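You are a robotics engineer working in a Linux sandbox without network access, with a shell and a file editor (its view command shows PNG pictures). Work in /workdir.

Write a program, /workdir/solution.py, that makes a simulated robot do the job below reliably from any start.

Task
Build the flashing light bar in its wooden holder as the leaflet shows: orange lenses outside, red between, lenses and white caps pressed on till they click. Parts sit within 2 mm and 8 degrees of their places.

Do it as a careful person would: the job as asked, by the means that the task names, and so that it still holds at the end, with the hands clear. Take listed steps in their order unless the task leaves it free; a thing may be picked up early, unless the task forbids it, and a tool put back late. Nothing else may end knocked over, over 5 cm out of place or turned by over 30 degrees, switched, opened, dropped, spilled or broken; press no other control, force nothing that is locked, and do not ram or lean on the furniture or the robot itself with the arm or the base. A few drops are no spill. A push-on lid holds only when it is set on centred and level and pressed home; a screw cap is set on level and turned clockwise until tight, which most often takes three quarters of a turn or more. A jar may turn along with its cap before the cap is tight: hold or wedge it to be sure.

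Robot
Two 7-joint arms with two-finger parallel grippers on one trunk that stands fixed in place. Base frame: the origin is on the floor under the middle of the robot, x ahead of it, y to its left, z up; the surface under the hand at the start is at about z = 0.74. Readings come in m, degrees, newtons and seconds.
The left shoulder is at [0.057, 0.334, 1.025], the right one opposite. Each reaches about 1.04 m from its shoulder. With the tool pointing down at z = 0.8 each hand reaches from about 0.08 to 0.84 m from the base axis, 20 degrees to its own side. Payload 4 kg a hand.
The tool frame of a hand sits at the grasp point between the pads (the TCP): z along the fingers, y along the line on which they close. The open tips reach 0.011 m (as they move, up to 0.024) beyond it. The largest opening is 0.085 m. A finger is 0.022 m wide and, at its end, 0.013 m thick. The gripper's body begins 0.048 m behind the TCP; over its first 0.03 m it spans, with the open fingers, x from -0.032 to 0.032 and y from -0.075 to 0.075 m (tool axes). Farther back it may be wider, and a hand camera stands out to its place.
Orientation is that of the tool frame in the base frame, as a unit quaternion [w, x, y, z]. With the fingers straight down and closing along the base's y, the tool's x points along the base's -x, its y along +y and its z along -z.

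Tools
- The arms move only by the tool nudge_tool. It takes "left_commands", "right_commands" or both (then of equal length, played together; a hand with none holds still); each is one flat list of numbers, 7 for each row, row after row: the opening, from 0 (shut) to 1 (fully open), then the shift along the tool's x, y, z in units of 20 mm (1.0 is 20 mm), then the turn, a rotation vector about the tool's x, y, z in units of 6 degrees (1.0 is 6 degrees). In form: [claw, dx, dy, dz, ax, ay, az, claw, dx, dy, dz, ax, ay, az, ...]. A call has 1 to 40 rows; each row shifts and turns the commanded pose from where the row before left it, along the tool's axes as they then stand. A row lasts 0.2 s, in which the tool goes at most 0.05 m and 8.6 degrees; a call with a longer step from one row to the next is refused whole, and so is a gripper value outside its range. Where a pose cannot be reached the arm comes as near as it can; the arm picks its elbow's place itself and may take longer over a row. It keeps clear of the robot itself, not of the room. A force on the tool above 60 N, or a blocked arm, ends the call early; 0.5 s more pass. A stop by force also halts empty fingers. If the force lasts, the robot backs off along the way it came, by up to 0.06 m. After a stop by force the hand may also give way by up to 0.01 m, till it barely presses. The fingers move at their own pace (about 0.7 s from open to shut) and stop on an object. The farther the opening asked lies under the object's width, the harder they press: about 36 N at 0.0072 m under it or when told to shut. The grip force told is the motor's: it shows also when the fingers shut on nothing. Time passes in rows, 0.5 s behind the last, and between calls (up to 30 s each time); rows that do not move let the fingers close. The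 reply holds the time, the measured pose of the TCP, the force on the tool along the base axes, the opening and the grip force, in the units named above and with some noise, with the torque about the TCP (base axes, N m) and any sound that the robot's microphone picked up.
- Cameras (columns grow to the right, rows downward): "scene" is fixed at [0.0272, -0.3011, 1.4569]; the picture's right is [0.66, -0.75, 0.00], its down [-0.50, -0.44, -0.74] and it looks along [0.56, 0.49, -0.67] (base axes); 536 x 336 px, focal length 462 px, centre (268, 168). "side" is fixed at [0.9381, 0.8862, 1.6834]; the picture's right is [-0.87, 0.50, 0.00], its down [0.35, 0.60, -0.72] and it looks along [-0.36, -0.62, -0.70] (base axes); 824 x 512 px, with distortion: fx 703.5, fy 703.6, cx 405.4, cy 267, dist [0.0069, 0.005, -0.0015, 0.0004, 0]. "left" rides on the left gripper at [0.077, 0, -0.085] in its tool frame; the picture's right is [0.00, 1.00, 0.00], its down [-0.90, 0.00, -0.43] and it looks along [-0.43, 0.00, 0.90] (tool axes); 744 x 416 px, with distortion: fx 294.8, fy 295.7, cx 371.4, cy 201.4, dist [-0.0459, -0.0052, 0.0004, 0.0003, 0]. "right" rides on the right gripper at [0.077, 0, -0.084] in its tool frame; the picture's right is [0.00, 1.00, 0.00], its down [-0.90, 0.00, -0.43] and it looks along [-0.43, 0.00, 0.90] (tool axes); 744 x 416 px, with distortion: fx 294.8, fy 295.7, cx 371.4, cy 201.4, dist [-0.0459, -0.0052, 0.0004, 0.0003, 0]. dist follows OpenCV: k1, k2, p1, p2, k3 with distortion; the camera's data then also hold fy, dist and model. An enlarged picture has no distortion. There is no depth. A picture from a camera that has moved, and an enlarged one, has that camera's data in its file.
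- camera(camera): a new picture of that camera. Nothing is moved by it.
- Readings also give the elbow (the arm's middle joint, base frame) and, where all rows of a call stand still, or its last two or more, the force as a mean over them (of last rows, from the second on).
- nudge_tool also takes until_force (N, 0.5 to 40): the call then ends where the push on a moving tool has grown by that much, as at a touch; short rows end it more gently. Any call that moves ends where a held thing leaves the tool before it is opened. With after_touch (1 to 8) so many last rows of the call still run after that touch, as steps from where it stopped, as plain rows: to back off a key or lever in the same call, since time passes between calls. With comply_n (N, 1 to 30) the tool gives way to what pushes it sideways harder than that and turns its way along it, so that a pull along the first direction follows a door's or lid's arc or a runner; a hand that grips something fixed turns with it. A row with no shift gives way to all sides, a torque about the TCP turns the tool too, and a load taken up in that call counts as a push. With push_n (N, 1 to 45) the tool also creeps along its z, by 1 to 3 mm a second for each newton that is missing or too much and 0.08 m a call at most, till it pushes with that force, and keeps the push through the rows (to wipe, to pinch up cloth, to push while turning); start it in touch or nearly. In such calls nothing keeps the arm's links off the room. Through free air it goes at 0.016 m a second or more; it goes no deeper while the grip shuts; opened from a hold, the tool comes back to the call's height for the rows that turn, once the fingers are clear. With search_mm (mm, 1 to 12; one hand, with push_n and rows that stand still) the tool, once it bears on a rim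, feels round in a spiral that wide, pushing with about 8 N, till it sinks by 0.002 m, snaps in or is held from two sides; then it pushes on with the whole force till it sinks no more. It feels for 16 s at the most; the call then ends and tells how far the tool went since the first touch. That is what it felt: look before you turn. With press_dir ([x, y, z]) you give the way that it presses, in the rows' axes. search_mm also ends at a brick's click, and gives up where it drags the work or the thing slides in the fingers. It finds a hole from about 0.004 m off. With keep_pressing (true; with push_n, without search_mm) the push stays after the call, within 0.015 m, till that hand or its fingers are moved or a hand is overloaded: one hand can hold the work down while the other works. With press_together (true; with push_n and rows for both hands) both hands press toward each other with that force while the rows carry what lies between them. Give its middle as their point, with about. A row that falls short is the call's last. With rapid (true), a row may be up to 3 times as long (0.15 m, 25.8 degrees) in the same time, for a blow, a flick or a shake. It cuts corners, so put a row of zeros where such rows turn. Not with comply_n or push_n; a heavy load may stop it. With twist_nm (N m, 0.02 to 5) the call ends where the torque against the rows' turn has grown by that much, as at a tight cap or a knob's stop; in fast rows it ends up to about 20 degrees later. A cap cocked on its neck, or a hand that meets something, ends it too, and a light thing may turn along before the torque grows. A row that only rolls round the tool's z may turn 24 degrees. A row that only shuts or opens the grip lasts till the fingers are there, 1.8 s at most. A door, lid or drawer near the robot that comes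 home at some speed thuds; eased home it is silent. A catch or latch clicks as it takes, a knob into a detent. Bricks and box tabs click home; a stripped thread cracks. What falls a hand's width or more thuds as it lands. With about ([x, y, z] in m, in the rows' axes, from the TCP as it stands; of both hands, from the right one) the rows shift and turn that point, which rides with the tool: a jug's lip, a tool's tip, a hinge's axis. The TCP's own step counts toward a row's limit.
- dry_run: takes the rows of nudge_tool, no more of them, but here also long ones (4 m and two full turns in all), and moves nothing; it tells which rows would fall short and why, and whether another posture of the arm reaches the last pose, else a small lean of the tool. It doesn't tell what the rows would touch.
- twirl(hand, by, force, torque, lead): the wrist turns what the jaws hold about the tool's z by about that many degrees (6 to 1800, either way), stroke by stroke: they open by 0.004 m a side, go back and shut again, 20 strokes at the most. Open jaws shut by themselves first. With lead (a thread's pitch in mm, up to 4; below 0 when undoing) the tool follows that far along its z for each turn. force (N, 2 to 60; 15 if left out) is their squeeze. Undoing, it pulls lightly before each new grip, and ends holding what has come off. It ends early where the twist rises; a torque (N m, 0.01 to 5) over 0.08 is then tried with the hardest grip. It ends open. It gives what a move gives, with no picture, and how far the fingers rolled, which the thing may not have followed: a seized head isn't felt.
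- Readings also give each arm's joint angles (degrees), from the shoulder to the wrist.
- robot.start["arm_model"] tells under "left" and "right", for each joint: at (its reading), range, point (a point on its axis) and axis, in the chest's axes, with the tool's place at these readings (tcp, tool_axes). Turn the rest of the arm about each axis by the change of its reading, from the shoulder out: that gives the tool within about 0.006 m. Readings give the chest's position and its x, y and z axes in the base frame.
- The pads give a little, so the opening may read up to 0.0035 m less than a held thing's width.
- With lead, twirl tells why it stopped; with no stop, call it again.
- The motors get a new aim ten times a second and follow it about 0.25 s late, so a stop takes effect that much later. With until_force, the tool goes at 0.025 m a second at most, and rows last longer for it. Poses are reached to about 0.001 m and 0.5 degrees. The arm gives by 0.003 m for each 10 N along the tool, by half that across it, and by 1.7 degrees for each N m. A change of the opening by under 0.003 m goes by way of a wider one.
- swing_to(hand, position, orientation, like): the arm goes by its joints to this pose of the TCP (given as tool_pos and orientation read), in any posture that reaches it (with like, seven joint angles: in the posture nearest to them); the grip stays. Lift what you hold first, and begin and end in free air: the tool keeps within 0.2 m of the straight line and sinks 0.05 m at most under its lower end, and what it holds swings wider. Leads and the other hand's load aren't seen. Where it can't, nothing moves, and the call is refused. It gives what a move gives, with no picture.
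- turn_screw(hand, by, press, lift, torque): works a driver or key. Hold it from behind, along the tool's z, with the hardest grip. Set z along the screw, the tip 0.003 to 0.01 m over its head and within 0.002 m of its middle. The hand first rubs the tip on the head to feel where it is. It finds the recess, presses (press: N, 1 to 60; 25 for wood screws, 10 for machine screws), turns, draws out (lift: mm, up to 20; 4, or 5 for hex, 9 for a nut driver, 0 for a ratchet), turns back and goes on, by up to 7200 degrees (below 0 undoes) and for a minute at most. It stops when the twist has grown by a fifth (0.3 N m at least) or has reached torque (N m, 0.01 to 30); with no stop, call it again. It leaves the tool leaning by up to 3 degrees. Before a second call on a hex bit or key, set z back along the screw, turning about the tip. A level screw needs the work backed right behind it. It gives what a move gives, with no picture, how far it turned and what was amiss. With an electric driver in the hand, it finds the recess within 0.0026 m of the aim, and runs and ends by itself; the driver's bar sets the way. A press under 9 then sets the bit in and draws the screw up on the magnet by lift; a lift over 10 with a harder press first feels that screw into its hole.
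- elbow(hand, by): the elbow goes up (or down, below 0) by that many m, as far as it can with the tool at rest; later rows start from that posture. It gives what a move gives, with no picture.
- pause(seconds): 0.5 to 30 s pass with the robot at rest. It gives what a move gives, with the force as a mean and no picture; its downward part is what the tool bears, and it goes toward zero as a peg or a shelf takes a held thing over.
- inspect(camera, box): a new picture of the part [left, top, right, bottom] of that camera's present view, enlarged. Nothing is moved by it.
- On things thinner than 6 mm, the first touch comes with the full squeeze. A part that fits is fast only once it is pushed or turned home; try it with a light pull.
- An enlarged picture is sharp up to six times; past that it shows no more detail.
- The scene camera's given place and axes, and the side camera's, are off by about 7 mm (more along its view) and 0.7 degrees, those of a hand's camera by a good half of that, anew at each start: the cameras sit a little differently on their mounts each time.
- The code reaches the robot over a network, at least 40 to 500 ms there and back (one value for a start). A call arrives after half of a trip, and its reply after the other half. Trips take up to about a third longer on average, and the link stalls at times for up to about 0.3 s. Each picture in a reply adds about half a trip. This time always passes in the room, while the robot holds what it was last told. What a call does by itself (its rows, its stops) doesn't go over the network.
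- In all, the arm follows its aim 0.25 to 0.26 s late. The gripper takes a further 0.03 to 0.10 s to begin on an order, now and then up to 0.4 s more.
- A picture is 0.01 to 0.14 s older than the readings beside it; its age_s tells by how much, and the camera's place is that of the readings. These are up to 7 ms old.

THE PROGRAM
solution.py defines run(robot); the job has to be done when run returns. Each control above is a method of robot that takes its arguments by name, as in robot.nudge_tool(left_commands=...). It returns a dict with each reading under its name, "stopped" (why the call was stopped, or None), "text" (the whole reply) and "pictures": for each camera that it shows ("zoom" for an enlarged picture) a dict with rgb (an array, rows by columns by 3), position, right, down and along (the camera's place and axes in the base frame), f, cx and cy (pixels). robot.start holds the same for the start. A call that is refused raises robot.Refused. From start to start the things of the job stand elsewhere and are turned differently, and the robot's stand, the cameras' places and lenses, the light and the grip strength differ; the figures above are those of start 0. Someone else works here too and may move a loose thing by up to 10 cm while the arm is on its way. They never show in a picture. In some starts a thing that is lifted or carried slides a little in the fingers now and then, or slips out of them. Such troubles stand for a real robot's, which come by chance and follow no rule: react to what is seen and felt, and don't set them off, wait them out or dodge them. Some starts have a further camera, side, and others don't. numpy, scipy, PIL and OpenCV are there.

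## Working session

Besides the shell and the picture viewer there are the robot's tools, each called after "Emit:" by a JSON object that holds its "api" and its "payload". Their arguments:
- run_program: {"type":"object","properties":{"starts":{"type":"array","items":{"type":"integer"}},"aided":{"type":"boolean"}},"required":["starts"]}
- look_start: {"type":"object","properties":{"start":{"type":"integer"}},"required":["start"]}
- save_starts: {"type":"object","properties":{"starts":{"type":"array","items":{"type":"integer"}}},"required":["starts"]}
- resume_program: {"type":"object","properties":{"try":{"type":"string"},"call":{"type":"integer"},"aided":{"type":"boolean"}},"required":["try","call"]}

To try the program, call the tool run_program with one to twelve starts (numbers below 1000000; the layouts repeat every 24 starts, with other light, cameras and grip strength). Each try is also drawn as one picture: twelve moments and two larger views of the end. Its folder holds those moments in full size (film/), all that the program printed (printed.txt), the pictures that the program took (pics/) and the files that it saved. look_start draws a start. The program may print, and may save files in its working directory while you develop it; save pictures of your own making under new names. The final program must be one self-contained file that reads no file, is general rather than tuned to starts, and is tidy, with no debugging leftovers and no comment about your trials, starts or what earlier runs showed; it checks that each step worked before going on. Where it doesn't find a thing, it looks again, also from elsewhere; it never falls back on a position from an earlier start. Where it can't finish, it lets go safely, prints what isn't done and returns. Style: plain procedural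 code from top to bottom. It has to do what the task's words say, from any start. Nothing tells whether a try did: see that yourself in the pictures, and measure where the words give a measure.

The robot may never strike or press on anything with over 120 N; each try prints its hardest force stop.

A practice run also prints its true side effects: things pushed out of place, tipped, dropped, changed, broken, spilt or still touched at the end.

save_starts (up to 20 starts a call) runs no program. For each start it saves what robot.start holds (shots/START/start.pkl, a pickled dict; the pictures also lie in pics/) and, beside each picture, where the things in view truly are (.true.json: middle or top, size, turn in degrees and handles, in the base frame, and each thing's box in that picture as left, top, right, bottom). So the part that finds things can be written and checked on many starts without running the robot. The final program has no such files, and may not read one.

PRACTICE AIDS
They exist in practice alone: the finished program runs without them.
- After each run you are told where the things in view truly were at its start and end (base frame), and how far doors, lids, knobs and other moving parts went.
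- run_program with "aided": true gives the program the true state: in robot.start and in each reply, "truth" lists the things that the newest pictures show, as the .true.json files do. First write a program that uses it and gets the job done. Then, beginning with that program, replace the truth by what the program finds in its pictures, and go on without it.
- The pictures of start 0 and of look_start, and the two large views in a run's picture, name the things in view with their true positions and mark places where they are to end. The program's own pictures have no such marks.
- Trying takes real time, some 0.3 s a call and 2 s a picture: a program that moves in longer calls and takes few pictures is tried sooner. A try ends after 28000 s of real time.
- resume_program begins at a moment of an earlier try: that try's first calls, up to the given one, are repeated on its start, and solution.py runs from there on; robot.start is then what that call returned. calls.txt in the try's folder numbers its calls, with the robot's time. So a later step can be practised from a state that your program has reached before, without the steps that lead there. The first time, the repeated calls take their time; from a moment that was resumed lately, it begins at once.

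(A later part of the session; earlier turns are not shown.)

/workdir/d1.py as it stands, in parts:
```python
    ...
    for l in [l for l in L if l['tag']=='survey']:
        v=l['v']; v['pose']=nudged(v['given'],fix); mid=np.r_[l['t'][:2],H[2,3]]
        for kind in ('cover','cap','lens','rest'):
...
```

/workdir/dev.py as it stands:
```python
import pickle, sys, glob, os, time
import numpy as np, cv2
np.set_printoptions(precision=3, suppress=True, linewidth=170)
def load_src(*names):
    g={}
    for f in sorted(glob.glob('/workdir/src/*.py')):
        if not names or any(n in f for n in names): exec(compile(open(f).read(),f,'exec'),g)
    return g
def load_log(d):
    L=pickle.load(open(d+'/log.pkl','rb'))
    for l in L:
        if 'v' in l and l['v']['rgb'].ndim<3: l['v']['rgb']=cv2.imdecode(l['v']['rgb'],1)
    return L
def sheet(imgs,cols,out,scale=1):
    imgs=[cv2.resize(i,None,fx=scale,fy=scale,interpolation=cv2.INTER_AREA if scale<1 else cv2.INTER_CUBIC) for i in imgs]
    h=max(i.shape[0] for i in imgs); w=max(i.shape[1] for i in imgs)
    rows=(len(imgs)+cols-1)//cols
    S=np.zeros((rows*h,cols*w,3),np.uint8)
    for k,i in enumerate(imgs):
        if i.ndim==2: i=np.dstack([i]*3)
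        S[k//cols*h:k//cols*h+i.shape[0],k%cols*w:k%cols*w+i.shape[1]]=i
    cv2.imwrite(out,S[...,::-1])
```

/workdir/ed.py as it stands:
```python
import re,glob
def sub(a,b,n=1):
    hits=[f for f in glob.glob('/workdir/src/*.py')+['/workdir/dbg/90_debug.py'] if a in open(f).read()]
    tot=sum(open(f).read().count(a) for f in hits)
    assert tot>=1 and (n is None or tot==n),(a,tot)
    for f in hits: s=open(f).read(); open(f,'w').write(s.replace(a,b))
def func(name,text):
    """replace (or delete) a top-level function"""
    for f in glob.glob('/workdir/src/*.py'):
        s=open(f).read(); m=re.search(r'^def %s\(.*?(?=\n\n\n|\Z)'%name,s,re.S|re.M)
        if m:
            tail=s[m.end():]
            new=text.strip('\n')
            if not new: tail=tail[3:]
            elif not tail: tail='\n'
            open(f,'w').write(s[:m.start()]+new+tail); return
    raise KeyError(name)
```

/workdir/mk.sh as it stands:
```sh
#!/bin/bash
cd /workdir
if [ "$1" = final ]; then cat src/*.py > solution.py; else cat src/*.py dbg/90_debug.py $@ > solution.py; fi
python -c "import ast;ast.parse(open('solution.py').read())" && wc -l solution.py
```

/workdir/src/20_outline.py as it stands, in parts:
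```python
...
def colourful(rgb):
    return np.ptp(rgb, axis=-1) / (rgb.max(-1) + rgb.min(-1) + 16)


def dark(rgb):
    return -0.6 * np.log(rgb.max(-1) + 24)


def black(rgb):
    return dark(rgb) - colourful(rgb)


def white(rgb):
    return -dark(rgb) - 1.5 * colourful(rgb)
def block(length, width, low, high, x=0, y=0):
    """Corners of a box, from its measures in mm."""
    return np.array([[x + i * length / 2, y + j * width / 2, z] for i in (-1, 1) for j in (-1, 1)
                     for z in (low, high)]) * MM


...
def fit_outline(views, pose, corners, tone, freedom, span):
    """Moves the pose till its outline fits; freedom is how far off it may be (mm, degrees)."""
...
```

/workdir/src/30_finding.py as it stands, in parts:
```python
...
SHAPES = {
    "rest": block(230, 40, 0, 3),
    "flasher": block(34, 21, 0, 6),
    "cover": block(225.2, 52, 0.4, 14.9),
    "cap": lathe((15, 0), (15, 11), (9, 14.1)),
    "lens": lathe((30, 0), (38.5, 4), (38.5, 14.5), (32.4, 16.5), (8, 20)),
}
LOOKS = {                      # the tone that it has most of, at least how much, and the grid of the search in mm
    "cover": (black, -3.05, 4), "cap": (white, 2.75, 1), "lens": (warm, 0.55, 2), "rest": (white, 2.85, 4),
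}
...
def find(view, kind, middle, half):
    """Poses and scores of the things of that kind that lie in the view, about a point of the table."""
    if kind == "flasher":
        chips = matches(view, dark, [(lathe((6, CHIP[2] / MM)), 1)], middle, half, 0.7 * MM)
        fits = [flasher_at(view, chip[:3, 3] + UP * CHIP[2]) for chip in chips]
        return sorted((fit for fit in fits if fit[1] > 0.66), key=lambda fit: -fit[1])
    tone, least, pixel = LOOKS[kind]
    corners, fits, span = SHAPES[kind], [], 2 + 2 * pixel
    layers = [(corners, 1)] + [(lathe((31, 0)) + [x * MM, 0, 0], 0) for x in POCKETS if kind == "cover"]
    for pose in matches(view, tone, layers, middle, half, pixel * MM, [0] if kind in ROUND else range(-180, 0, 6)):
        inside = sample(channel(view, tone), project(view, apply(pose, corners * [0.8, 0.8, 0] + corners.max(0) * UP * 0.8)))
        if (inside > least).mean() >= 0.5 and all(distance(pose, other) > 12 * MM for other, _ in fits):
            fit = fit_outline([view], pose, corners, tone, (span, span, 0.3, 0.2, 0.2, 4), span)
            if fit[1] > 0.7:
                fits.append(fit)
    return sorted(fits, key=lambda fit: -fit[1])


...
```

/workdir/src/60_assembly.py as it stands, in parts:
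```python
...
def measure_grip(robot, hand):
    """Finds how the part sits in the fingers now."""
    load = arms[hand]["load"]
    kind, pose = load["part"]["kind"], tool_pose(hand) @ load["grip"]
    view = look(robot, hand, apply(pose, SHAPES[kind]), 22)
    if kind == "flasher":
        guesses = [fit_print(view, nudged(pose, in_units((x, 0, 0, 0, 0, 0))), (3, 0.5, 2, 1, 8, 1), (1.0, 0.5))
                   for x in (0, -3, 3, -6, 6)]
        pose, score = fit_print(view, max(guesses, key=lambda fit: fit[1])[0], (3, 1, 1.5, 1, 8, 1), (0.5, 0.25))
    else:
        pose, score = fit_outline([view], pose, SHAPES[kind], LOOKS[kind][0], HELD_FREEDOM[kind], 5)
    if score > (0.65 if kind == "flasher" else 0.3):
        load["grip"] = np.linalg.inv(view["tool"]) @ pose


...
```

```bash
cd /workdir && python - <<'E'
from ed import *
func('black','''
def black(rgb):
    """Dark and without colour; shadows on the mat, however deep, don't count."""
    return dark(np.maximum(rgb, 110)) - colourful(rgb)
''')
sub('''LOOKS = {  ''','''OUTLINES = dict(SHAPES, cover=block(225.2, 51.6, 15.6, 15.6))
LOOKS = {  ''')
sub('"cover": (black, -3.05, 4)','"cover": (black, -3.1, 4)')
sub('corners, fits, span = SHAPES[kind], [], 2 + 2 * pixel','corners, fits, span = OUTLINES[kind], [], 2 + 2 * pixel')
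sub('fit_outline([view], pose, SHAPES[kind], LOOKS','fit_outline([view], pose, OUTLINES[kind], LOOKS')
E
sed -i "s/v\['given'\]/v.get('given',v.get('told'))/" d1.py; python d1.py | tail -9 | cut -c1-330; ./mk.sh
```

```text
start1 22.1s  cover 0.90 0.4; red 0.94 1.0; | orange 0.97 0.9; orange 0.89 0.4; red 0.88 0.3; | rest 0.99 FALSE[-0.11   0.116]; rest 0.80 FALSE[-0.11  0.15]; | cap 1.00 0.8; cap 1.00 0.7; |
start10 21.7s  cover 0.93 0.5; red 0.85 0.4; | orange 0.93 1.3; orange 0.93 0.4; red 0.91 1.0; red 0.76 0.7; | cap 0.97 1.1; rest 1.00 FALSE[-0.11   0.113]; rest 0.80 FALSE[-0.11   0.148]; | cap 1.00 0.9; |
start2 21.3s  cover 1.00 0.4; red 0.93 0.9; | orange 0.92 0.8; red 0.82 1.0; orange 0.77 1.0; | cap 1.00 0.5; cap 1.00 0.5; rest 0.97 FALSE[-0.108  0.115]; rest 0.77 FALSE[-0.108  0.149]; | cap 1.00 0.2; |
start4 21.7s  cover 1.00 0.6; red 0.73 0.5; | red 0.96 0.5; orange 0.89 0.1; red 0.88 0.1; orange 0.88 0.5; | cap 0.94 0.7; rest 0.94 FALSE[-0.111  0.115]; rest 0.79 FALSE[-0.111  0.149]; | cap 1.00 0.5; |
start5 22.0s  cover 1.00 0.3; red 0.76 0.9; | orange 0.92 0.4; red 0.81 0.2; orange 0.80 0.4; | cap 1.00 0.3; rest 0.91 FALSE[-0.109  0.115]; rest 0.78 FALSE[-0.109  0.149]; | cap 1.00 0.5; cap 0.98 0.5; |
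start6 21.1s  cover 1.00 1.2; cover 0.80 FALSE[0.117 0.044]; red 0.97 0.3; | orange 1.00 1.0; orange 0.90 1.5; red 0.88 1.3; | cap 1.00 0.7; rest 1.00 FALSE[-0.112  0.115]; rest 0.82 FALSE[-0.112  0.149]; | cover 0.76 1.6; cap 1.00 0.7; |
start7 21.3s  cover 1.00 0.7; cover 0.76 FALSE[0.104 0.025]; | cap 0.76 FALSE[ 0.013 -0.106]; orange 0.98 0.8; orange 0.97 0.4; red 0.96 1.3; red 0.82 0.4; | rest 1.00 FALSE[-0.111  0.116]; rest 0.80 FALSE[-0.111  0.15 ]; | cap 1.00 0.9; cap 1.00 1.0; |
start8 20.9s  cover 1.00 0.9; red 0.93 0.7; | orange 0.99 0.6; orange 0.93 0.9; red 0.90 0.2; | cap 0.96 0.1; rest 0.97 FALSE[-0.109  0.117]; rest 0.77 FALSE[-0.109  0.151]; | cap 1.00 0.4; |
start9 21.0s  cover 1.00 1.6; cover 0.79 FALSE[0.162 0.103]; red 0.96 1.5; | orange 0.97 0.6; red 0.89 0.7; orange 0.84 0.6; | cap 1.00 0.5; cap 1.00 0.4; rest 0.96 FALSE[-0.111  0.116]; rest 0.78 FALSE[-0.11  0.15]; | cover 1.00 0.9; cover 0.74 FALSE[ 0.13  -0.003]; cap 0.73 0.6; |
1228 solution.py
```

Emit:
{"api": "run_program", "payload": {"starts": [0,1,2,5], "aided": true}}

```text
start 0: the program ran to its end; ended at 478 s after 221 calls; force stops 0; side effects: none; picture: runs/016_start0/film.png
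truly, at the start (base frame, m): flasher unit middle [0.513, -0.011, 0.743], turned 75.0 degrees; flasher unit middle [0.511, 0.308, 0.743], turned 83.0 degrees; flasher unit middle [0.579, 0.31, 0.743], turned -54.0 degrees; flasher unit middle [0.689, 0.218, 0.743], turned -155.0 degrees; black front cover middle [0.674, 0.064, 0.748], turned 83.0 degrees; white post cap middle [0.519, 0.255, 0.747], turned -63.0 degrees; white post cap middle [0.552, 0.267, 0.747], turned -91.0 degrees; orange lens middle [0.461, -0.085, 0.75], turned -69.0 degrees; red lens middle [0.436, 0.006, 0.75], turned -78.0 degrees; red lens middle [0.638, -0.157, 0.75], turned -104.0 degrees; orange lens middle [0.541, -0.137, 0.75], turned -85.0 degrees; teal round cell middle [0.55, 0.395, 0.751], turned -90.0 degrees; spacer sleeve middle [0.63, 0.358, 0.756], turned -90.0 degrees; teal round cell middle [0.5, 0.395, 0.751], turned -90.0 degrees; spacer sleeve middle [0.63, 0.405, 0.756], turned -90.0 degrees; red signal lamp middle [0.44, 0.41, 0.752], turned -89.0 degrees
truly, at the end (base frame, m): flasher unit middle [0.575, -0.017, 0.757], turned -90.0 degrees; flasher unit middle [0.575, 0.079, 0.757], turned -89.0 degrees; flasher unit middle [0.528, 0.133, 0.748], turned -61.0 degrees; flasher unit middle [0.575, 0.031, 0.757], turned -90.0 degrees; black front cover middle [0.575, 0.054, 0.762], turned 90.0 degrees; white post cap middle [0.575, 0.157, 0.777], turned -77.0 degrees; white post cap middle [0.575, -0.049, 0.777], turned -91.0 degrees; orange lens middle [0.575, -0.018, 0.774], turned -71.0 degrees; red lens middle [0.575, 0.078, 0.774], turned -136.0 degrees; red lens middle [0.575, 0.03, 0.774], turned -108.0 degrees; orange lens middle [0.574, 0.126, 0.774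], turned -89.0 degrees; grey back plate middle [0.575, 0.054, 0.763], turned -90.0 degrees; yellow t-shirt middle [0.529, -0.375, 0.778]; spacer sleeve middle [0.63, 0.358, 0.756], turned -90.0 degrees; grey basket middle [0.62, -0.38, 0.77], turned -90.0 degrees; teal round cell middle [0.55, 0.395, 0.751], turned -90.0 degrees
474 The light bar is built.

start 1: the program ran to its end; ended at 635 s after 335 calls; force stops 0; side effects: none; picture: runs/016_start1/film.png
truly, at the start (base frame, m): flasher unit middle [0.539, 0.255, 0.743], turned 26.0 degrees; flasher unit middle [0.851, 0.136, 0.743], turned -32.0 degrees; flasher unit middle [0.523, 0.209, 0.743], turned 5.0 degrees; flasher unit middle [0.52, -0.007, 0.743], turned 136.0 degrees; black front cover middle [0.826, -0.095, 0.748], turned -82.0 degrees; white post cap middle [0.738, 0.08, 0.747], turned -61.0 degrees; white post cap middle [0.757, 0.12, 0.747], turned -129.0 degrees; orange lens middle [0.558, -0.186, 0.75], turned -96.0 degrees; red lens middle [0.573, -0.122, 0.75], turned 62.0 degrees; red lens middle [0.705, -0.209, 0.75], turned -86.0 degrees; orange lens middle [0.551, -0.266, 0.75], turned -79.0 degrees; red signal lamp middle [0.54, 0.31, 0.752], turned -89.0 degrees; grey back plate middle [0.675, -0.045, 0.763], turned -90.0 degrees; yellow t-shirt middle [0.629, -0.475, 0.778]; teal round cell middle [0.6, 0.295, 0.751], turned -90.0 degrees; green signal lamp middle [0.54, 0.36, 0.752], turned -85.0 degrees
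truly, at the end (base frame, m): flasher unit middle [0.675, 0.028, 0.757], turned -90.0 degrees; flasher unit middle [0.678, -0.02, 0.759], turned -90.0 degrees; flasher unit middle [0.675, -0.117, 0.757], turned -90.0 degrees; flasher unit middle [0.674, -0.068, 0.757], turned -90.0 degrees; black front cover middle [0.766, -0.164, 0.748], turned -90.0 degrees; white post cap middle [0.738, 0.08, 0.747], turned -61.0 degrees; white post cap middle [0.757, 0.12, 0.747], turned -129.0 degrees; orange lens middle [0.558, -0.186, 0.75], turned -96.0 degrees; red lens middle [0.573, -0.122, 0.75], turned 62.0 degrees; red lens middle [0.705, -0.209, 0.75], turned -86.0 degrees; orange lens middle [0.551, -0.266, 0.75], turned -79.0 degrees; grey back plate middle [0.674, -0.045, 0.763], turned -90.0 degrees; blue relay middle [0.547, 0.412, 0.758], turned -95.0 degrees; yellow fuse carrier middle [0.547, 0.46, 0.752], turned -86.0 degrees; green signal lamp middle [0.54, 0.36, 0.752], turned -85.0 degrees; brown probe block middle [0.547, 0.505, 0.752], turned -92.0 degrees
380 Trouble: the cover sits askew in the fingers
401 Trouble: the cover sits askew in the fingers
424 Trouble: the cover sits askew in the fingers
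445 Trouble: the cover sits askew in the fingers
467 Trouble: the cover sits askew in the fingers
488 Trouble: the cover sits askew in the fingers
511 Trouble: the cover sits askew in the fingers
532 Trouble: the cover sits askew in the fingers
554 Trouble: the cover sits askew in the fingers
576 Trouble: the cover sits askew in the fingers
597 Trouble: the cover sits askew in the fingers
618 Trouble: the cover sits askew in the fingers
632 Not done: cover, cap, cap, orange lens, red lens, red lens, orange lens

start 2: the program ran to its end; ended at 726 s after 328 calls; force stops 0; side effects: none; picture: runs/016_start2/film.png
truly, at the start (base frame, m): flasher unit middle [0.518, 0.27, 0.755], turned 34.0 degrees; flasher unit middle [0.681, 0.264, 0.743], turned -14.0 degrees; flasher unit middle [0.765, 0.257, 0.743], turned 37.0 degrees; flasher unit middle [0.589, 0.365, 0.743], turned -176.0 degrees; black front cover middle [0.749, 0.082, 0.748], turned 82.0 degrees; white post cap middle [0.588, 0.325, 0.747], turned -56.0 degrees; white post cap middle [0.63, 0.268, 0.747], turned -79.0 degrees; orange lens middle [0.515, -0.041, 0.75], turned -75.0 degrees; red lens middle [0.505, 0.038, 0.75], turned 67.0 degrees; red lens middle [0.696, -0.079, 0.75], turned 133.0 degrees; orange lens middle [0.484, -0.111, 0.75], turned -64.0 degrees; teal round cell middle [0.55, 0.445, 0.751], turned -90.0 degrees; red signal lamp middle [0.49, 0.46, 0.752], turned -89.0 degrees; teal round cell middle [0.6, 0.445, 0.751], turned -90.0 degrees; spacer sleeve middle [0.68, 0.408, 0.756], turned -90.0 degrees; green signal lamp middle [0.49, 0.51, 0.752], turned -85.0 degrees
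truly, at the end (base frame, m): flasher unit middle [0.624, 0.034, 0.757], turned -90.0 degrees; flasher unit middle [0.624, 0.178, 0.757], turned -90.0 degrees; flasher unit middle [0.624, 0.081, 0.757], turned -90.0 degrees; flasher unit middle [0.624, 0.13, 0.757], turned -90.0 degrees; black front cover middle [0.715, 0.104, 0.748], turned 90.0 degrees; white post cap middle [0.588, 0.325, 0.747], turned -56.0 degrees; white post cap middle [0.63, 0.268, 0.747], turned -79.0 degrees; orange lens middle [0.515, -0.041, 0.75], turned -75.0 degrees; red lens middle [0.505, 0.038, 0.75], turned 67.0 degrees; red lens middle [0.696, -0.079, 0.75], turned 133.0 degrees; orange lens middle [0.484, -0.111, 0.75], turned -64.0 degrees; grey back plate middle [0.624, 0.106, 0.763], turned -90.0 degrees; yellow t-shirt middle [0.579, -0.325, 0.778]; spacer sleeve middle [0.68, 0.408, 0.756], turned -90.0 degrees; leaflet middle [0.914, 0.142, 0.873], turned -93.0 degrees; teal round cell middle [0.6, 0.445, 0.751], turned -90.0 degrees
398 Trouble: the cover sits askew in the fingers
423 Trouble: the cover sits askew in the fingers
448 Trouble: the cover sits askew in the fingers
476 Trouble: the cover sits askew in the fingers
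501 Trouble: the cover sits askew in the fingers
527 Trouble: the cover sits askew in the fingers
552 Trouble: the cover sits askew in the fingers
577 Trouble: the cover sits askew in the fingers
604 Trouble: the cover sits askew in the fingers
629 Trouble: the cover sits askew in the fingers
655 Trouble: the cover sits askew in the fingers
679 Trouble: the cover sits askew in the fingers
705 Trouble: the cover sits askew in the fingers
722 Not done: cover, cap, cap, orange lens, red lens, red lens, orange lens

start 5: the program ran to its end; ended at 512 s after 253 calls; force stops 0; side effects: none; picture: runs/016_start5/film.png
truly, at the start (base frame, m): flasher unit middle [0.423, 0.167, 0.743], turned 149.0 degrees; flasher unit middle [0.477, 0.281, 0.752], turned 136.0 degrees; flasher unit middle [0.47, 0.097, 0.745], turned -167.0 degrees; flasher unit middle [0.689, 0.197, 0.743], turned 119.0 degrees; black front cover middle [0.669, 0.039, 0.748], turned -94.0 degrees; white post cap middle [0.562, 0.299, 0.747], turned 172.0 degrees; white post cap middle [0.707, 0.269, 0.747], turned -107.0 degrees; orange lens middle [0.484, -0.046, 0.75], turned -85.0 degrees; red lens middle [0.436, 0.046, 0.75], turned -91.0 degrees; red lens middle [0.589, -0.101, 0.75], turned 146.0 degrees; orange lens middle [0.427, -0.064, 0.75], turned -87.0 degrees; teal round cell middle [0.501, 0.445, 0.751], turned -90.0 degrees; teal round cell middle [0.55, 0.445, 0.751], turned -90.0 degrees; red signal lamp middle [0.44, 0.46, 0.752], turned -89.0 degrees; spacer sleeve middle [0.63, 0.408, 0.756], turned -90.0 degrees; spacer sleeve middle [0.63, 0.455, 0.756], turned -90.0 degrees
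truly, at the end (base frame, m): flasher unit middle [0.574, 0.081, 0.757], turned -90.0 degrees; flasher unit middle [0.575, 0.128, 0.757], turned -90.0 degrees; flasher unit middle [0.574, 0.032, 0.757], turned -90.0 degrees; flasher unit middle [0.575, 0.176, 0.757], turned -90.0 degrees; black front cover middle [0.574, 0.104, 0.762], turned -90.0 degrees; white post cap middle [0.575, 0.207, 0.777], turned 170.0 degrees; white post cap middle [0.575, 0.001, 0.777], turned -112.0 degrees; orange lens middle [0.574, 0.176, 0.774], turned -85.0 degrees; red lens middle [0.574, 0.128, 0.774], turned -152.0 degrees; red lens middle [0.574, 0.08, 0.774], turned 148.0 degrees; orange lens middle [0.574, 0.032, 0.774], turned -13.0 degrees; grey back plate middle [0.575, 0.104, 0.763], turned -90.0 degrees; yellow t-shirt middle [0.529, -0.325, 0.778]; spacer sleeve middle [0.63, 0.408, 0.756], turned -90.0 degrees; leaflet middle [0.862, 0.152, 0.873], turned -96.0 degrees; grey basket middle [0.62, -0.33, 0.77], turned -90.0 degrees
297 Trouble: the fingers did not close on the flasher as they should
508 The light bar is built.
```

```bash
cd /workdir; cat > lg.sh <<'E'
#!/bin/bash
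# lg.sh run from to
grep -v "find.*\[\]" /workdir/runs/$1/log.txt | awk -v a=$2 -v b=$3 '$1>=a && $1<=b' | grep -v "  plan " | sed -e "s/heard None//; s/{'until_force': 4}/feel/; s/ \[\]$//; s/stopped in row \([0-9]*\) (\?[a-z ]*)\?:\?/STOP\1/; s/; the comm.*//; s/play left/L/; s/play right/R/; s/^ *//; s/  */ /g" | cut -c1-${4:-150}
E
chmod +x lg.sh; ./lg.sh 016_start0 100 480 | grep -v "look #\|find\|fitted"
```

```text
118.8 TAKE flasher left
123.8 L feel miss [0.0 -1.8 -2.6] F [0.2, 1.1, -0.3] w 30.2/0N 
125.2 L feel miss [1.4 1.7 1.5] F [-0.1, 0.2, -0.1] w 30.2/0N 
126.2 L {} miss [0.4 0.0 0.7] F [0.0, -0.1, 2.2] w 20.8/14N 
127.5 took w 20.8 grip [0.3 -0.0 23.9]
127.5 FIT flasher -0.07200000000000001
129.9 grip change [0.0 0.3 -0.3](0.3 -0.6 -0.4) now [0.3 -0.3 24.2] q 0.72
131.8 L {} miss [1.3 -1.2 -1.8] F [0.5, -0.3, 0.5] w 20.8/13N 
133.2 L feel miss [-0.9 -0.5 2.7] F [0.5, 0.2, 1.3] w 20.8/13N 
133.2 part-goal [0.5 -0.8 -0.3](0.4 -0.7 0.1)
144.2 TAKE flasher left
148.9 L feel miss [1.6 0.6 0.1] F [-0.7, -0.2, -0.8] w 30.0/0N 
150.7 L feel miss [-0.8 0.1 1.5] F [-0.4, 0.4, 0.8] w 30.0/0N STOP4
151.7 L {} miss [0.5 -0.1 0.9] F [0.0, 0.2, 2.8] w 21.0/14N 
152.9 took w 21.0 grip [0.0 0.0 24.1]
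152.9 FIT flasher -0.024
159.2 grip change [0.7 0.3 0.3](0.1 -0.7 -0.1) now [0.7 -0.3 23.8] q 0.72
161.7 L {} miss [2.0 -0.8 0.7] F [0.5, 0.1, 0.6] w 21.0/13N 
163.0 L feel miss [-1.0 0.2 11.0] F [0.3, -0.3, 0.3] w 21.0/14N STOP3
163.0 part-goal [-0.2 -0.9 8.0](0.2 -0.6 -0.2)
180.2 L {'push_n': 9, 'search_mm': 3} miss [-4.0 -2.6 -7.8] F [-1.8, 3.8, 9.7] w 21.4/13N 
180.2 part-goal [2.2 -5.0 0.2](0.1 -0.1 1.6)
189.6 TAKE flasher left
195.8 L feel miss [1.9 -1.0 0.3] F [1.2, -0.4, 0.8] w 30.1/0N 
197.2 L feel miss [-1.7 -0.1 1.7] F [0.8, -1.1, 0.6] w 29.6/0N 
198.4 L feel miss [-0.7 0.7 0.4] F [-0.5, 1.1, 2.6] w 30.0/0N STOP1
199.4 L {} miss [0.1 -0.2 0.5] F [-0.5, 0.2, 3.7] w 20.7/13N 
201.4 took w 20.7 grip [-0.3 -0.0 23.9]
201.4 FIT flasher 0.024
204.9 grip change [-0.0 0.3 -0.3](0.4 -0.4 0.1) now [-0.4 -0.3 24.2] q 0.72
207.2 L {} miss [1.2 0.3 0.0] F [-0.1, -1.3, -0.3] w 20.7/14N 
208.9 L feel miss [-0.8 0.9 2.9] F [0.2, -0.8, 1.0] w 20.7/14N STOP4
208.9 part-goal [-0.8 -0.7 -0.1](0.4 -0.7 -0.1)
222.8 TAKE flasher right
228.7 R feel miss [-0.2 0.0 0.2] F [-0.3, 0.4, 0.2] w 43.5/0N 
230.1 R feel miss [-1.8 0.7 1.2] F [-0.2, -0.2, 1.8] w 43.7/0N 
231.7 R {} miss [1.2 -0.5 1.3] F [0.4, 0.2, 4.3] w 34.1/14N 
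232.8 took w 34.1 grip [0.6 0.0 23.2]
232.8 set down at [105.5 -157.9 23.4] yaw -180 t 0.6
238.1 R feel miss [0.8 0.9 2.8] F [0.5, 0.2, -0.8] w 34.1/13N STOP6
238.1 part-goal [132.8 107.2 -14.0](-0.6 0.9 179.7)
245.7 TAKE flasher right
251.5 R feel miss [2.4 -1.4 0.6] F [0.0, 0.3, -0.1] w 30.1/0N 
253.2 R feel miss [0.1 -0.8 1.7] F [0.6, 0.1, -0.1] w 30.1/0N 
254.0 R feel miss [-0.9 -0.0 0.5] F [0.5, 0.1, 0.8] w 30.1/0N 
255.0 R {} miss [0.6 0.5 0.4] F [0.0, 0.0, 1.8] w 20.8/14N 
256.3 took w 20.8 grip [-0.4 -0.0 23.9]
256.3 FIT flasher 0.07200000000000001
262.7 grip change [0.4 -0.2 -0.6](0.9 0.0 -0.3) now [0.0 0.2 24.5] q 0.73
264.8 R {} miss [-1.1 -1.4 0.6] F [-0.4, 0.3, 0.0] w 20.8/14N 
266.1 R feel miss [1.1 -0.1 10.2] F [-0.5, 0.1, 1.3] w 20.8/13N STOP4
266.1 part-goal [0.3 1.1 7.2](1.2 -0.8 -0.1)
269.2 R {'push_n': 9, 'search_mm': 3} miss [0.1 -0.4 -7.6] F [-0.1, -0.2, -0.3] w 20.8/14N STOP2 it sank and bears again, or is held from two sides
269.2 part-goal [0.5 1.2 -0.4](1.1 -0.3 0.1)
284.7 TAKE cover left
290.0 L feel miss [-2.0 1.8 -1.6] F [-0.6, 0.0, 0.5] w 34.9/0N 
291.3 L feel miss [0.3 -0.6 0.4] F [-0.3, 0.0, 0.8] w 34.9/0N 
292.5 L {} miss [0.0 0.0 0.3] F [-0.1, -0.4, 0.2] w 17.7/36N 
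293.6 took w 17.7 grip [-0.4 0.0 32.6]
293.6 FIT cover 0.0
295.4 grip change [-0.5 -0.4 -0.6](0.1 0.1 -0.0) now [-0.8 -0.5 33.2] q 0.56
296.7 L {} miss [0.1 -0.8 -1.3] F [-0.1, -1.0, -0.7] w 17.7/36N 
299.1 L feel miss [0.9 -0.7 3.2] F [0.8, -0.8, 1.3] w 17.7/36N STOP7
299.1 part-goal [0.8 0.9 0.2](0.1 -0.1 0.0)
306.5 TAKE cap left
310.6 L feel miss [-1.4 2.9 1.4] F [0.3, 0.6, 0.0] w 24.4/0N 
312.0 L feel miss [1.1 -1.5 -1.1] F [-0.8, -0.2, 0.1] w 24.4/0N 
312.9 L feel miss [0.2 -0.5 1.0] F [0.4, 0.0, 0.2] w 24.4/0N 
314.2 L {} miss [0.1 -0.2 0.1] F [-0.4, -0.5, -0.1] w 15.0/36N 
315.2 took w 15.0 grip [-0.9 0.0 29.3]
315.2 FIT cap -0.10400000000000001
317.1 grip change [0.0 0.0 -0.0](0.0 -0.0 -0.0) now [-0.9 0.0 29.3] q 0.29
318.4 L {} miss [-0.7 0.2 0.2] F [-0.5, -0.2, -0.2] w 15.0/36N 
319.9 L feel miss [-0.2 -0.2 4.5] F [-0.3, -0.3, 0.3] w 15.0/36N STOP4
319.9 part-goal [-0.2 0.2 1.5](0.1 -0.5 0.3)
321.7 L {'push_n': 20} miss [0.5 -0.4 -1.4] F [-5.5, 1.6, 20.1] w 15.0/36N heard snap 
321.7 part-goal [-0.6 -0.5 0.1](-0.2 -0.3 0.2)
324.5 L {} miss [-0.3 0.0 -12.7] F [-0.4, -0.4, 0.0] w 21.6/0N 
328.0 TAKE cap left
332.3 L feel miss [-2.3 -1.2 -0.4] F [0.0, -0.5, -0.4] w 23.5/0N 
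333.6 L feel miss [-0.5 -0.3 0.2] F [-1.1, 0.3, 0.7] w 23.5/0N 
334.6 L {} miss [0.0 0.0 0.1] F [0.1, 0.0, -0.6] w 14.6/36N 
335.7 took w 14.6 grip [-0.2 0.0 28.5]
335.7 FIT cap 0.10400000000000001
338.5 grip change [0.0 0.0 0.0](0.0 -0.0 0.0) now [-0.2 0.0 28.5] q 0.23
339.8 L {} miss [-0.3 0.0 0.4] F [0.2, 0.1, -0.6] w 14.6/36N 
341.4 L feel miss [0.8 -0.1 4.4] F [0.5, 0.4, 0.8] w 14.6/36N STOP4
341.4 part-goal [-0.1 -0.7 1.4](0.0 0.4 -0.1)
343.2 L {'push_n': 20} miss [0.3 0.0 -1.4] F [-7.5, 5.7, 21.3] w 14.6/36N heard snap 
343.2 part-goal [-0.2 -1.1 0.0](-0.1 0.4 0.1)
345.7 L {} miss [-0.2 0.2 -13.8] F [-0.2, 0.3, 1.0] w 22.0/0N 
357.2 TAKE orange lens right
361.8 R feel miss [0.0 0.5 -2.3] F [0.2, -1.1, -0.1] w 48.3/0N 
363.0 R feel miss [2.1 0.7 1.4] F [-0.6, -0.7, 0.2] w 48.3/0N 
363.9 R feel miss [-0.2 0.3 0.5] F [0.7, -0.5, -0.7] w 48.3/0N 
365.1 R {} miss [0.0 -0.2 -1.1] F [-0.2, 0.2, 0.2] w 38.5/36N 
366.3 took w 38.5 grip [-0.1 -0.0 29.4]
366.3 FIT orange lens 0.07200000000000001
368.4 grip change [-1.1 0.2 0.5](0.1 1.6 0.0) now [1.1 0.2 28.9] q 0.68
369.5 R {} miss [0.1 -0.2 0.4] F [0.0, 0.6, 0.0] w 38.5/36N 
371.1 R feel miss [1.1 0.6 2.4] F [0.5, 0.4, -0.2] w 38.5/36N heard snap STOP3
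371.1 part-goal [-0.5 0.9 -0.6](-0.5 1.6 -0.0)
385.4 TAKE red lens left
389.4 L feel miss [-0.9 -1.0 -1.1] F [0.3, 0.4, 0.6] w 47.8/0N 
390.7 L feel miss [1.1 1.2 0.2] F [0.3, -0.1, -0.4] w 47.8/0N 
392.0 L {} miss [0.0 0.0 0.1] F [0.6, 0.4, 0.2] w 38.6/35N 
393.0 took w 38.6 grip [-0.3 -0.0 30.4]
393.0 FIT red lens -0.024
395.9 grip change [0.1 -0.3 0.8](-0.0 1.7 -0.0) now [-0.4 -0.3 29.6] q 0.68
397.1 L {} miss [-0.1 0.9 0.4] F [0.0, 0.1, 1.0] w 38.6/36N 
398.5 L feel miss [0.4 0.3 5.8] F [0.1, 0.6, -0.9] w 38.6/36N heard snap STOP3
398.5 part-goal [0.3 -0.5 2.8](-0.2 1.7 -0.2)
415.9 L {'push_n': 9, 'search_mm': 3} miss [-2.6 0.8 -3.1] F [4.4, -3.6, 8.9] w 38.6/36N 
415.9 part-goal [0.8 1.5 -0.3](-1.3 2.4 -0.0)
418.2 L {} miss [-6.6 3.6 -8.1] F [-0.8, -0.4, -0.4] w 45.1/0N 
428.6 TAKE orange lens right
433.0 R feel miss [-0.3 1.5 -2.0] F [0.3, -0.1, 0.2] w 47.5/0N 
434.4 R feel miss [-0.7 -0.6 0.3] F [-0.3, -1.1, 0.2] w 47.5/0N 
435.5 R {} miss [0.0 0.1 0.1] F [0.2, 0.1, -0.2] w 38.5/36N 
436.5 took w 38.5 grip [0.6 -0.0 30.5]
436.5 FIT orange lens -0.07200000000000001
439.2 grip change [-0.9 0.4 0.7](-0.1 0.9 -0.0) now [1.5 0.4 29.8] q 0.68
440.4 R {} miss [-0.3 -0.6 1.8] F [-0.3, 0.4, -0.9] w 38.5/36N 
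441.6 R feel miss [-0.0 -0.1 8.0] F [0.4, -1.1, 0.7] w 38.5/36N STOP3
441.6 part-goal [0.2 -0.0 5.0](0.4 0.9 -0.3)
443.5 R {'push_n': 20} miss [0.8 2.0 -4.0] F [-3.6, -1.1, 19.1] w 38.5/36N 
443.5 part-goal [-2.3 1.0 1.0](0.8 2.0 -0.1)
444.4 R {} miss [1.0 -0.1 -9.6] F [1.5, 3.2, 5.0] w 38.5/36N heard snap 
446.0 R feel miss [-0.6 -0.1 1.7] F [0.6, 2.2, 1.5] w 38.5/36N STOP4
446.0 part-goal [0.2 -0.9 -1.3](-0.1 0.9 0.1)
452.5 TAKE red lens right
457.0 R feel miss [-0.4 3.7 0.0] F [-0.5, -0.6, 0.2] w 47.2/0N 
458.4 R feel miss [-0.1 -1.9 0.2] F [0.6, 0.3, 0.1] w 47.2/0N 
459.3 R feel miss [0.1 -0.1 -0.2] F [-0.4, 0.4, -0.2] w 47.2/0N 
460.8 R {} miss [0.1 0.0 0.1] F [-0.3, -0.3, -0.1] w 38.6/36N 
462.1 took w 38.6 grip [0.1 0.0 30.0]
462.1 FIT red lens 0.024
464.5 grip change [-1.4 0.3 0.3](0.1 0.4 0.0) now [1.4 0.4 29.7] q 0.69
465.7 R {} miss [0.4 -0.1 1.0] F [1.1, -0.4, 0.1] w 38.6/35N 
467.0 R feel miss [0.4 -0.3 1.7] F [-0.1, 0.4, 1.3] w 38.6/35N heard snap 
467.0 part-goal [0.3 0.4 -1.3](-0.0 0.4 0.2)
474.3 >>> The light bar is built.
```

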